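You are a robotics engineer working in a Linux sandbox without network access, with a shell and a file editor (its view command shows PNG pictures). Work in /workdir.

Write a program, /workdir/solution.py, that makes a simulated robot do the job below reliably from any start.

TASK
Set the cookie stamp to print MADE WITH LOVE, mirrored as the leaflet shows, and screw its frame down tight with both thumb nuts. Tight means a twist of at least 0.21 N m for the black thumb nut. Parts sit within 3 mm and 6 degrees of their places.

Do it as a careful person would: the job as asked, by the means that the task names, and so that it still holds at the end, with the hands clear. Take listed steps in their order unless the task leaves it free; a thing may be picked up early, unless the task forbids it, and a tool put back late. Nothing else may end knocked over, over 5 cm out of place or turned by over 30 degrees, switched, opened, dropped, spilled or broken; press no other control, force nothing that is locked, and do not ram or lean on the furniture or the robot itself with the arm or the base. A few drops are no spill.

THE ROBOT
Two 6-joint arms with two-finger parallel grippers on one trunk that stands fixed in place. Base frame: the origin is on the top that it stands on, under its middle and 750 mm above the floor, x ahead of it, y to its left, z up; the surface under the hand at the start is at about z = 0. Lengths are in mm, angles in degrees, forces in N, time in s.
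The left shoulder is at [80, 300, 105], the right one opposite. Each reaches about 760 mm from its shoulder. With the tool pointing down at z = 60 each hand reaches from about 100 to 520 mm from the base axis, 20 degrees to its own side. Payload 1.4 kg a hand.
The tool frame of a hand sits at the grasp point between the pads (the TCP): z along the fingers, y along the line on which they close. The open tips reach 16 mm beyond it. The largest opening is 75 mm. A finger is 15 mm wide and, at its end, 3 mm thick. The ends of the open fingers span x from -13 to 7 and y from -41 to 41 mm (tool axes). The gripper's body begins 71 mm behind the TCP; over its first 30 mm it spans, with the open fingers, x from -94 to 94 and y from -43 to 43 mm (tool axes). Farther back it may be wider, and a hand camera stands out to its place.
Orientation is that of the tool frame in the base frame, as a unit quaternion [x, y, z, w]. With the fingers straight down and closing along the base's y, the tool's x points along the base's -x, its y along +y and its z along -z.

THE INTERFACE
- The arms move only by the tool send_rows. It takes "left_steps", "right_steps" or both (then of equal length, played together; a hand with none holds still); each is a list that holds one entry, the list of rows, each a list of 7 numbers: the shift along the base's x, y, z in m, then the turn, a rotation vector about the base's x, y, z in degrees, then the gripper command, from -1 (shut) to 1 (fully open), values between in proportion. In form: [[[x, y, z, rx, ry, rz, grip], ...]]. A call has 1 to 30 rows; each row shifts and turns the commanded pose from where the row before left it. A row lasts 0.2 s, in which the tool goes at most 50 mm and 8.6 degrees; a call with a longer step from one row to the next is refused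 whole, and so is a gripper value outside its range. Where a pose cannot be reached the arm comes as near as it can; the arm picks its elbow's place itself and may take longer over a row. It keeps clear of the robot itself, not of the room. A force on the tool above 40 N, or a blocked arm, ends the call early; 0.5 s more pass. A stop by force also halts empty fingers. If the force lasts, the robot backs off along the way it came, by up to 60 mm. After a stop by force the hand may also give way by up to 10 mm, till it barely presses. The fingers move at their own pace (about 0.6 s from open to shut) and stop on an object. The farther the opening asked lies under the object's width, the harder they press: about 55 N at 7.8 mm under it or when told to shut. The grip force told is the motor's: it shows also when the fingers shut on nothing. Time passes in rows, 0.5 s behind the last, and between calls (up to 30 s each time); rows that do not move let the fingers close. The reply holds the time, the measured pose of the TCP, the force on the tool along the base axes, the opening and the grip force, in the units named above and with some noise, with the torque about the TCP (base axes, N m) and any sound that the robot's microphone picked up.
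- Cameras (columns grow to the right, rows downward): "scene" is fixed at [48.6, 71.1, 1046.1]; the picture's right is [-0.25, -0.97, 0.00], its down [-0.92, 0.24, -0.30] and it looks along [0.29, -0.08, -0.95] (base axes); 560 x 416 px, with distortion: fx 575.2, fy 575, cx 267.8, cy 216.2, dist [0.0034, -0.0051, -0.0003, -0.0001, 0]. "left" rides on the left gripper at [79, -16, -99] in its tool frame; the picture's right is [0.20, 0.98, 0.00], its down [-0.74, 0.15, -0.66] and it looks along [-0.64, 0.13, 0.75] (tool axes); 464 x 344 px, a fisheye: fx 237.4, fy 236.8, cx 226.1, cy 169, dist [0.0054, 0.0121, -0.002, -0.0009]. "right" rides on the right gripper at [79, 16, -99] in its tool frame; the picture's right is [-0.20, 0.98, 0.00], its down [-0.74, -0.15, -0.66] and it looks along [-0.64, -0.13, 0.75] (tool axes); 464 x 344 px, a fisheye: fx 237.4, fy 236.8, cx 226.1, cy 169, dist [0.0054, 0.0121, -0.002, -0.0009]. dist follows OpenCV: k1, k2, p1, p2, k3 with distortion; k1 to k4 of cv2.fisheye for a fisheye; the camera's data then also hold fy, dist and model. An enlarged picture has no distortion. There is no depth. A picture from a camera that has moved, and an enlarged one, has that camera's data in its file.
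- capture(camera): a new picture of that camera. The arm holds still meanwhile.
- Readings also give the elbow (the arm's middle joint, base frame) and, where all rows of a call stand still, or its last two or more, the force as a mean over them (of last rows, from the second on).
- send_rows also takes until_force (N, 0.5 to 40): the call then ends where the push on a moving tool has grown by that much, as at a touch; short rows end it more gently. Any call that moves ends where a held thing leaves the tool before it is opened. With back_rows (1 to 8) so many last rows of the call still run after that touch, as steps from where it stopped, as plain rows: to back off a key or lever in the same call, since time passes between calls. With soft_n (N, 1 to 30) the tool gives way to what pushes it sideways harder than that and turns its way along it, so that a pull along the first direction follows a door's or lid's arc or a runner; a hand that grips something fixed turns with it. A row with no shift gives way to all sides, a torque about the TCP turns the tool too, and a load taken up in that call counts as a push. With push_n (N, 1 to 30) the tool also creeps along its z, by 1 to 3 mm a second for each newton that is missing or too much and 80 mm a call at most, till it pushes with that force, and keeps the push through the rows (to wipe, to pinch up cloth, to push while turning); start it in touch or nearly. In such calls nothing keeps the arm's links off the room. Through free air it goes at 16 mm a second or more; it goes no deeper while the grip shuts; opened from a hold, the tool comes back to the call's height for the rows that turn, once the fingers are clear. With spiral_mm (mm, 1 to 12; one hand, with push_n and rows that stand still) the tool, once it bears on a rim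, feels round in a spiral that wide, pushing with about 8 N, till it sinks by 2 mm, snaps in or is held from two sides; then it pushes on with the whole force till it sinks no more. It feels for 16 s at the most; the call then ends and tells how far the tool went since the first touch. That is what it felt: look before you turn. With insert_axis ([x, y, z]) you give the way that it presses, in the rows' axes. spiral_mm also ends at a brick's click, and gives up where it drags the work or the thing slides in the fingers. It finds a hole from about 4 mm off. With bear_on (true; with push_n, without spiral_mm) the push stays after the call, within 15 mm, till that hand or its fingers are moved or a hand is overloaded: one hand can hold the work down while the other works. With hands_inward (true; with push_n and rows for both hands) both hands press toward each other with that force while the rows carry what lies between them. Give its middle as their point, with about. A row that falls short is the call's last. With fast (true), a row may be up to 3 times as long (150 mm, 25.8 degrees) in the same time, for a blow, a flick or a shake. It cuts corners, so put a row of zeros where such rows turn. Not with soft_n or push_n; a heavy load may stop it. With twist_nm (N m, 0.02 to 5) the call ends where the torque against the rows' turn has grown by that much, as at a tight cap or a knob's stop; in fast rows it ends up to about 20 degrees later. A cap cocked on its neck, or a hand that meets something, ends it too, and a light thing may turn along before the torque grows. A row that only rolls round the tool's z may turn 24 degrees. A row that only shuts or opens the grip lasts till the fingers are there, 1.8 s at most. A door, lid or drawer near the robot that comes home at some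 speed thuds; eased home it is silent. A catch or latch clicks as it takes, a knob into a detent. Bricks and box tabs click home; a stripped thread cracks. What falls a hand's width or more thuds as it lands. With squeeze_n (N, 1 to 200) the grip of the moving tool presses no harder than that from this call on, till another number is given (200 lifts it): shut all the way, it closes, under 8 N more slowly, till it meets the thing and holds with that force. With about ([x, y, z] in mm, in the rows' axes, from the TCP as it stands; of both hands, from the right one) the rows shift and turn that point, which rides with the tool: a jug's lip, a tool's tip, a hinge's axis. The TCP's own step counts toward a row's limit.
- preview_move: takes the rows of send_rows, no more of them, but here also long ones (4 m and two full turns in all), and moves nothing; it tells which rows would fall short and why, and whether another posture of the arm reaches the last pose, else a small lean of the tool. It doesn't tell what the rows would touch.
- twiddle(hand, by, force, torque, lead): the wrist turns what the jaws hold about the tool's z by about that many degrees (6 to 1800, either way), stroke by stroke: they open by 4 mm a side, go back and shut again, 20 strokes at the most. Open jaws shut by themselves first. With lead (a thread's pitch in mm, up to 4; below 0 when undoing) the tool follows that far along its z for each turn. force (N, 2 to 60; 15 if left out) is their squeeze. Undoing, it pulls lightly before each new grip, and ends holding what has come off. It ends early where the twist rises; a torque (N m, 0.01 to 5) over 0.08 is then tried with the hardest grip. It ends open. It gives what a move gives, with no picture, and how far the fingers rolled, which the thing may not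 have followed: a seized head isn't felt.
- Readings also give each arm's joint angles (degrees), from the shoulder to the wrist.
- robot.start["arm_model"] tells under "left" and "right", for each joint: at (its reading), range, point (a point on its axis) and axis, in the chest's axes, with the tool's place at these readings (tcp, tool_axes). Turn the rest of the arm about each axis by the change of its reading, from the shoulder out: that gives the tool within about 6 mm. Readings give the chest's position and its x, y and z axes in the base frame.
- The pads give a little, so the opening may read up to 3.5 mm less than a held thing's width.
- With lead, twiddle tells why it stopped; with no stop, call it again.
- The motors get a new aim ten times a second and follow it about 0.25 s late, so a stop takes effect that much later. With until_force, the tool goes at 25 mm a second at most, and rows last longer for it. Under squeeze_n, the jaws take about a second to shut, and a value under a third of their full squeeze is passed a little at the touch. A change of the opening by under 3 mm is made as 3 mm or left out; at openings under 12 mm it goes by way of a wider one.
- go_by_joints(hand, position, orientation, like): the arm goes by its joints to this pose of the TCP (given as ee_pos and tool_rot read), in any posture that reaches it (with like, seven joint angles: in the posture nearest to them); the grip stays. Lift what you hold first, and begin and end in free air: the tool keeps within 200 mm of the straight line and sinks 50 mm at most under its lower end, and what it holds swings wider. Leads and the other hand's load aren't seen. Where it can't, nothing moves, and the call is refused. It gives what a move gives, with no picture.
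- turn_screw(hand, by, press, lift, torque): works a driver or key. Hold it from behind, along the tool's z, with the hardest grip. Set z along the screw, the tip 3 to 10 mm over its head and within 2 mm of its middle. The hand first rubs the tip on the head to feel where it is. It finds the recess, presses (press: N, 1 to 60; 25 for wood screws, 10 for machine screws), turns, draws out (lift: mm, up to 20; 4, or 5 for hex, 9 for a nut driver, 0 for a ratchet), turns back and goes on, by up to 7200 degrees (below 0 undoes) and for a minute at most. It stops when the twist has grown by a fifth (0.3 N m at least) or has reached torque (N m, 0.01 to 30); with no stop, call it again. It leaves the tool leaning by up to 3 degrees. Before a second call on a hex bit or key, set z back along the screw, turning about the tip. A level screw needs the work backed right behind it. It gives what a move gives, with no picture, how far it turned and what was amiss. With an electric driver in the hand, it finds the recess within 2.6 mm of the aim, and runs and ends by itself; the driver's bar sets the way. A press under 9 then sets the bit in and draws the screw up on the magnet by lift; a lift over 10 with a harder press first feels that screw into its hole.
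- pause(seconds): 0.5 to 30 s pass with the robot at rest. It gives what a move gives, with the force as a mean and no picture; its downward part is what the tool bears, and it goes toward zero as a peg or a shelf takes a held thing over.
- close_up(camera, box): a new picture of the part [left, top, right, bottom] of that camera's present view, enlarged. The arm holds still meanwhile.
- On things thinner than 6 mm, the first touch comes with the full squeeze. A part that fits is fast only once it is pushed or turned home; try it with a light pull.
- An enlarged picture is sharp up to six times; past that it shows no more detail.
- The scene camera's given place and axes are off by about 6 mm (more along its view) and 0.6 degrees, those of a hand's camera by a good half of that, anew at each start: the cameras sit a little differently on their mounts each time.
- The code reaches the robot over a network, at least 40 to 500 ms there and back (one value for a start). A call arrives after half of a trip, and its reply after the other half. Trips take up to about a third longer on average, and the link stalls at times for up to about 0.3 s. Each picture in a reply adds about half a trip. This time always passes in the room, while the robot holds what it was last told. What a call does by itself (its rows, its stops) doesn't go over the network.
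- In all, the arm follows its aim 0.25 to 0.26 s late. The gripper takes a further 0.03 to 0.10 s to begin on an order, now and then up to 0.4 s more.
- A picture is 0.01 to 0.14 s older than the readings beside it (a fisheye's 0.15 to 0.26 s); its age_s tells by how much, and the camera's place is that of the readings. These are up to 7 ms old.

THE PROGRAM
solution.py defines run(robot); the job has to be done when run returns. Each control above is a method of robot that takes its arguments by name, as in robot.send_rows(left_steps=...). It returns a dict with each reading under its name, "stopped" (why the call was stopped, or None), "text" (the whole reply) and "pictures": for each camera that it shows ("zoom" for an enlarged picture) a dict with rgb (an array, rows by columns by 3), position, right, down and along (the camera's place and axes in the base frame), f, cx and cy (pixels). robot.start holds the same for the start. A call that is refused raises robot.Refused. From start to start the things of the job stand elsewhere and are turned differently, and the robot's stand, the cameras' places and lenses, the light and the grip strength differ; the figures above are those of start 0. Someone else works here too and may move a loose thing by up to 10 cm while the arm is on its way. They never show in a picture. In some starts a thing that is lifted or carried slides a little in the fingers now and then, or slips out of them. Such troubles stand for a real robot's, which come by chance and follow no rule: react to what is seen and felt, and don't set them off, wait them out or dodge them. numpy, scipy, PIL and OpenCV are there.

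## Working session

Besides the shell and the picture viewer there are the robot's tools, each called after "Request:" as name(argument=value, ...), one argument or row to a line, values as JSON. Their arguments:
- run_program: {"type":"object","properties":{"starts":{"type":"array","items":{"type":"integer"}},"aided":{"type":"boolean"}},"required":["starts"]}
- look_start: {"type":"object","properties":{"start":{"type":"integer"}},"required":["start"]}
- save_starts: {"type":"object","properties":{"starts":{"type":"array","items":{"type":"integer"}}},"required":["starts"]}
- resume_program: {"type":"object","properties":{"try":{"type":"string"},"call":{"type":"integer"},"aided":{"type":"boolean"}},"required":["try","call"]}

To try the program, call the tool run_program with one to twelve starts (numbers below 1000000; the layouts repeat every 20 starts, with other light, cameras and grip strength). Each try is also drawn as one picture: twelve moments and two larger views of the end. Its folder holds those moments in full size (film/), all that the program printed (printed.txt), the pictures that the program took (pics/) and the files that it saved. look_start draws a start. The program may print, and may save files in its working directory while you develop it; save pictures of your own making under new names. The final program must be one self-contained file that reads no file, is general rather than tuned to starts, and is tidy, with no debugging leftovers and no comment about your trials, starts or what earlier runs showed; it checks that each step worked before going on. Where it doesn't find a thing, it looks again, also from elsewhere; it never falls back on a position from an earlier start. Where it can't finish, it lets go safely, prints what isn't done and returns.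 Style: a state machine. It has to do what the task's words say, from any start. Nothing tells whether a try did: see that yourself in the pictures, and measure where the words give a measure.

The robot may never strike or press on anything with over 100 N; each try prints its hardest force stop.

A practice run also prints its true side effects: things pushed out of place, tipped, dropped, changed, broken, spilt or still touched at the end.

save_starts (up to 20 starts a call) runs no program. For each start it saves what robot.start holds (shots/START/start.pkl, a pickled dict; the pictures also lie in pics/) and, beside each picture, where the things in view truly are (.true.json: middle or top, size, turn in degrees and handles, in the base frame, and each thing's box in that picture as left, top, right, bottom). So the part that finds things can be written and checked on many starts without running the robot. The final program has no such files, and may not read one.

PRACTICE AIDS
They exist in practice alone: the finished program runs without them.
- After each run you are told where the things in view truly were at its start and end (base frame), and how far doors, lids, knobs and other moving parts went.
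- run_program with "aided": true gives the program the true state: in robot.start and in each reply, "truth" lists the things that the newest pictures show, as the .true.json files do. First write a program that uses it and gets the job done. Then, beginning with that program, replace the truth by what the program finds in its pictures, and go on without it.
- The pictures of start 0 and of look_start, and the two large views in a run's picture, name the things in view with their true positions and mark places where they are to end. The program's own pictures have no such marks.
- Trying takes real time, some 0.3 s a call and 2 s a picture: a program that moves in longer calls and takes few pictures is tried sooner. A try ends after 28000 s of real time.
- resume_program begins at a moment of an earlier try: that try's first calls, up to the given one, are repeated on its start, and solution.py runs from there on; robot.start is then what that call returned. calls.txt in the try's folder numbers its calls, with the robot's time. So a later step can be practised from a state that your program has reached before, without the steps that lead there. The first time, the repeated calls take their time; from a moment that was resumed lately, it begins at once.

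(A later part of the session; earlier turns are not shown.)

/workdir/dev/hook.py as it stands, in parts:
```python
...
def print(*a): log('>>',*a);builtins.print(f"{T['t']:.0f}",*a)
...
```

```bash
cd /workdir && cat > /tmp/chk.py <<'EOF'
import numpy as np
D={
121:"B 271 -108 22 52;M 277 -154 31 -128;A 291 -137 31 -128;D 304 -120 31 -128;E 264 -61 31 -128;M 251 -133 31 52;I 264 -116 31 52;T 278 -99 31 -129;H 291 -82 31 52;L 224 -112 31 -128;O 237 -95 31 -128;V 250 -78 31 -128;E 317 -104 31 -128;F 271 -107 39 -128;N 328 -36 38 0;N 214 -180 39 0",
123:"B 255 -97 22 -176;M 226 -133 31 -176;A 247 -132 31 -176;D 268 -130 31 -176;E 285 -61 31 -176;M 223 -99 31 4;I 245 -98 31 4;T 266 -96 31 -176;H 287 -95 31 -175;L 220 -65 31 -176;O 242 -64 31 -176;V 263 -62 31 -176;E 290 -129 31 -176;F 256 -97 39 -176;N 164 -104 39 0;N 347 -90 39 0",
124:"B 378 -101 22 -91;M 377 -134 31 89;A 412 -113 31 -91;D 412 -92 31 -91;E 345 -68 31 -91;M 411 -134 31 -92;I 378 -112 31 89;T 378 -91 31 -91;H 379 -69 31 -91;L 343 -132 31 -91;O 344 -111 31 89;V 345 -90 31 -91;F 378 -101 39 -91;N 380 -9 39 0;N 376 -193 39 0",
127:"B 306 -102 22 -150;M 278 -119 31 30;A 314 -137 31 -149;D 332 -126 31 -149;E 351 -115 31 -150;M 295 -148 31 -150;I 297 -108 31 30;T 315 -97 31 -150;H 334 -86 31 31;L 261 -89 31 -150;O 280 -79 31 -150;V 298 -68 31 -150;E 316 -57 31 -150;F 305 -103 39 31;N 227 -149 39 0;N 385 -56 39 0",
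130:"B 370 -91 22 -42;M 417 -88 31 -42;A 401 -73 31 -41;D 384 -59 31 -41;E 368 -45 31 -41;M 394 -113 31 139;I 378 -99 31 -41;T 362 -84 31 -42;H 346 -70 31 139;L 371 -138 31 -41;O 355 -124 31 -41;V 339 -110 31 -41;E 323 -96 31 -41;F 371 -91 39 -41;N 301 -30 39 0;N 439 -152 39 0",
135:"B 373 -161 22 -81;M 411 -188 31 -81;A 408 -166 31 -81;D 404 -145 31 -81;E 401 -124 31 -81;M 378 -193 31 99;I 375 -172 31 -81;T 371 -151 31 -81;H 368 -129 31 -81;L 344 -198 31 -81;O 341 -177 31 99;V 338 -156 31 -81;E 334 -135 31 -81;F 373 -162 39 -81;N 388 -252 39 0;N 358 -70 39 0",
136:"B 411 -9 22 -85;M 447 -38 31 -85;A 445 -17 31 -85;D 443 5 31 -85;E 442 26 31 -85;M 414 -41 31 95;I 412 -20 31 -85;T 410 2 31 -85;H 408 23 31 -85;L 380 -44 31 -85;O 378 -22 31 95;V 376 -1 31 -85;E 374 21 31 -85;F 411 -10 39 95;N 403 83 39 0;N 419 -101 39 0",
139:"B 270 -133 22 -170;M 245 -172 31 -170;A 266 -168 31 -170;D 287 -164 31 -169;E 308 -160 31 -170;M 239 -138 31 10;I 260 -135 31 10;T 281 -131 31 -170;H 302 -127 31 -170;L 233 -105 31 -170;O 254 -101 31 -170;V 275 -97 31 -170;E 296 -94 31 -170;F 270 -133 39 -169;N 361 -117 39 0;N 180 -149 39 0",
128:"B 311 6 22 -166;M 287 -35 31 -166;A 308 -30 31 -166;D 329 -25 31 -166;E 350 -20 31 -166;M 279 -2 31 14;I 300 3 31 -166;T 321 8 31 -166;H 342 13 31 14;L 271 31 31 -166;O 292 36 31 -166;V 313 41 31 -166;E 334 46 31 -166;F 311 5 39 -166;N 400 28 39 0;N 221 -16 39 0",
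132:"B 397 39 22 -88;M 431 8 31 -88;A 431 30 31 -88;D 430 51 31 -88;E 362 71 31 -88;M 398 7 31 92;I 397 29 31 92;T 396 50 31 -89;H 396 72 31 -89;L 363 6 31 -88;O 363 28 31 -88;V 363 50 31 -88;E 430 73 31 -89;F 397 39 39 91;N 394 131 39 0;N 399 -53 39 0",
126:"B 420 -52 22 -98;M 449 -89 31 -97;A 452 -68 31 -98;D 455 -46 31 -98;E 390 -16 31 -98;M 416 -84 31 82;I 418 -63 31 -98;T 421 -42 31 -98;H 424 -20 31 -98;L 382 -79 31 -98;O 385 -59 31 -98;V 388 -37 31 -98;E 458 -25 31 -98;F 419 -53 39 82;N 432 39 39 0;N 408 -143 39 0",
138:"B 351 -47 22 11;M 319 -53 31 11;A 346 -82 31 -169;D 368 -78 31 -169;E 388 -74 31 -169;M 325 -86 31 -169;I 340 -48 31 11;T 361 -44 31 -169;H 382 -40 31 -169;L 313 -19 31 -169;O 333 -15 31 -169;V 355 -11 31 -169;E 376 -7 31 -169;F 350 -46 39 -169;N 441 -29 39 0;N 260 -64 39 0"}
seats=[(l.replace('W','M'),21.5*(i%4-1.5),34*(1-i//4),180*(l=='W')) for i,l in enumerate("EDAMHTIWEVOL")]+[('F',0,0,0),('N',-92,0,0),('N',92,0,0)]
for s,t in D.items():
    R=[(r.split()[0],*map(float,r.split()[1:])) for r in t.split(';')];_,bx,by,_,ba=R[0];best=None
    for a in (ba,ba+180):
        c,n=np.cos(np.radians(a)),np.sin(np.radians(a));E=[];got=set()
        for l,x,y,z,w in R[1:]:
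            u,v=c*(x-bx)+n*(y-by),-n*(x-bx)+c*(y-by)
            d,i=min((np.hypot(u-q[1],v-q[2]),i) for i,q in enumerate(seats) if q[0]==l);got.add(i)
            p=180 if l in'HIOF' else 360;E.append((d,0 if l=='N' else abs((w-a-seats[i][3]+p/2)%p-p/2)))
        r=(*np.max(E,axis=0).round(1).tolist(),len(got));best=min(best or r,r)
    print(s,'worst mm, deg, parts listed of 15:',best)
EOF
python /tmp/chk.py; python - <<'EOF'
import glob,cv2,numpy as np
ims=[]
for s in (124,135,136,121):
    f=sorted(glob.glob(f'/workdir/runs/024_start{s}/pics/*.png'),key=lambda p:int(p.split('/')[-1].split('_')[0]))
    row=[]
    for p in (f[-6],f[-3]):
        im=cv2.resize(cv2.imread(p),(640,640));cv2.putText(im,f'{s} '+p.split('/')[-1],(5,20),0,.7,(0,255,0),2);row.append(im)
    ims.append(np.hstack(row))
im=np.vstack([np.hstack(ims[:2]),np.hstack(ims[2:])]);cv2.imwrite('/workdir/view/end024.png',cv2.resize(im,None,fx=.75,fy=.75,interpolation=cv2.INTER_AREA))
EOF
md5sum solution.py runs/024_start121/solution.py
```

```text
121 worst mm, deg, parts listed of 15: (1.0, 1.0, 15)
123 worst mm, deg, parts listed of 15: (1.0, 1.0, 15)
124 worst mm, deg, parts listed of 15: (1.2, 1.0, 14)
127 worst mm, deg, parts listed of 15: (1.4, 1.0, 15)
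130 worst mm, deg, parts listed of 15: (1.3, 1.0, 15)
135 worst mm, deg, parts listed of 15: (1.0, 0.0, 15)
136 worst mm, deg, parts listed of 15: (1.0, 0.0, 15)
139 worst mm, deg, parts listed of 15: (1.0, 1.0, 15)
128 worst mm, deg, parts listed of 15: (1.0, 0.0, 15)
132 worst mm, deg, parts listed of 15: (1.5, 1.0, 15)
126 worst mm, deg, parts listed of 15: (1.4, 1.0, 15)
138 worst mm, deg, parts listed of 15: (1.4, 0.0, 15)
7acb53a3021a129456e2c9544eb80404  solution.py
7acb53a3021a129456e2c9544eb80404  runs/024_start121/solution.py
```

View /workdir/view/end024.png

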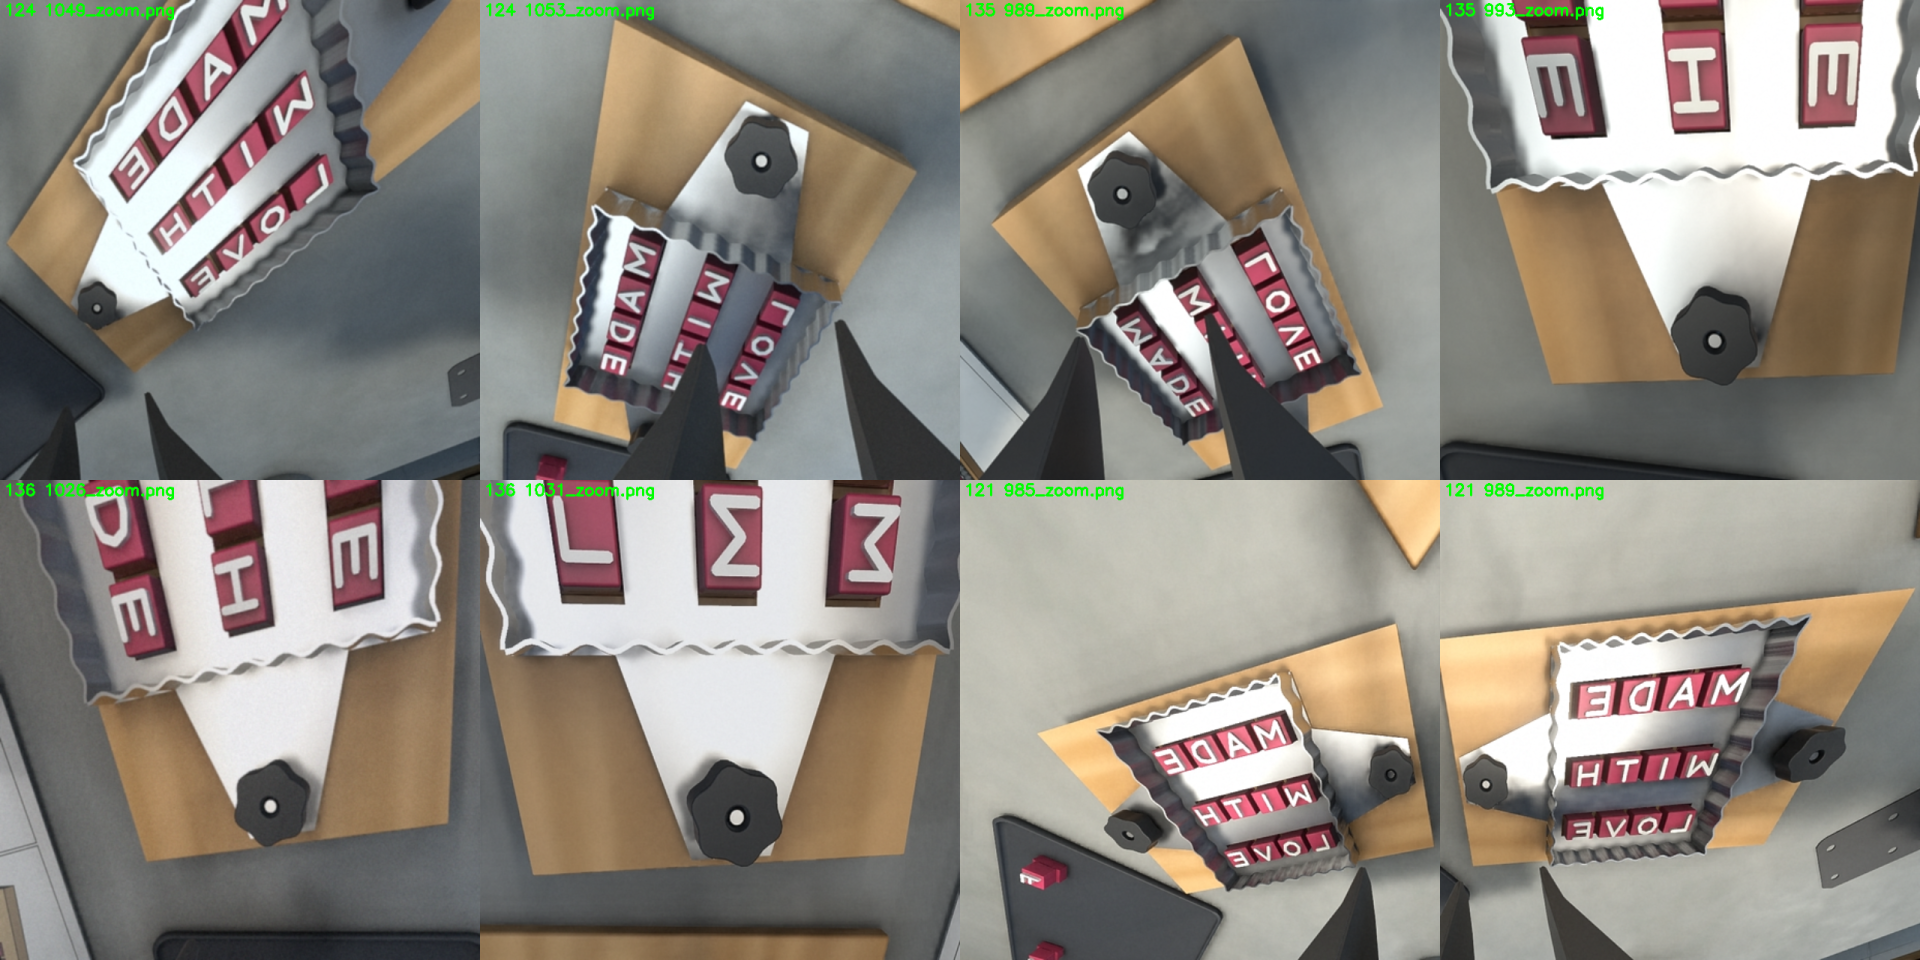

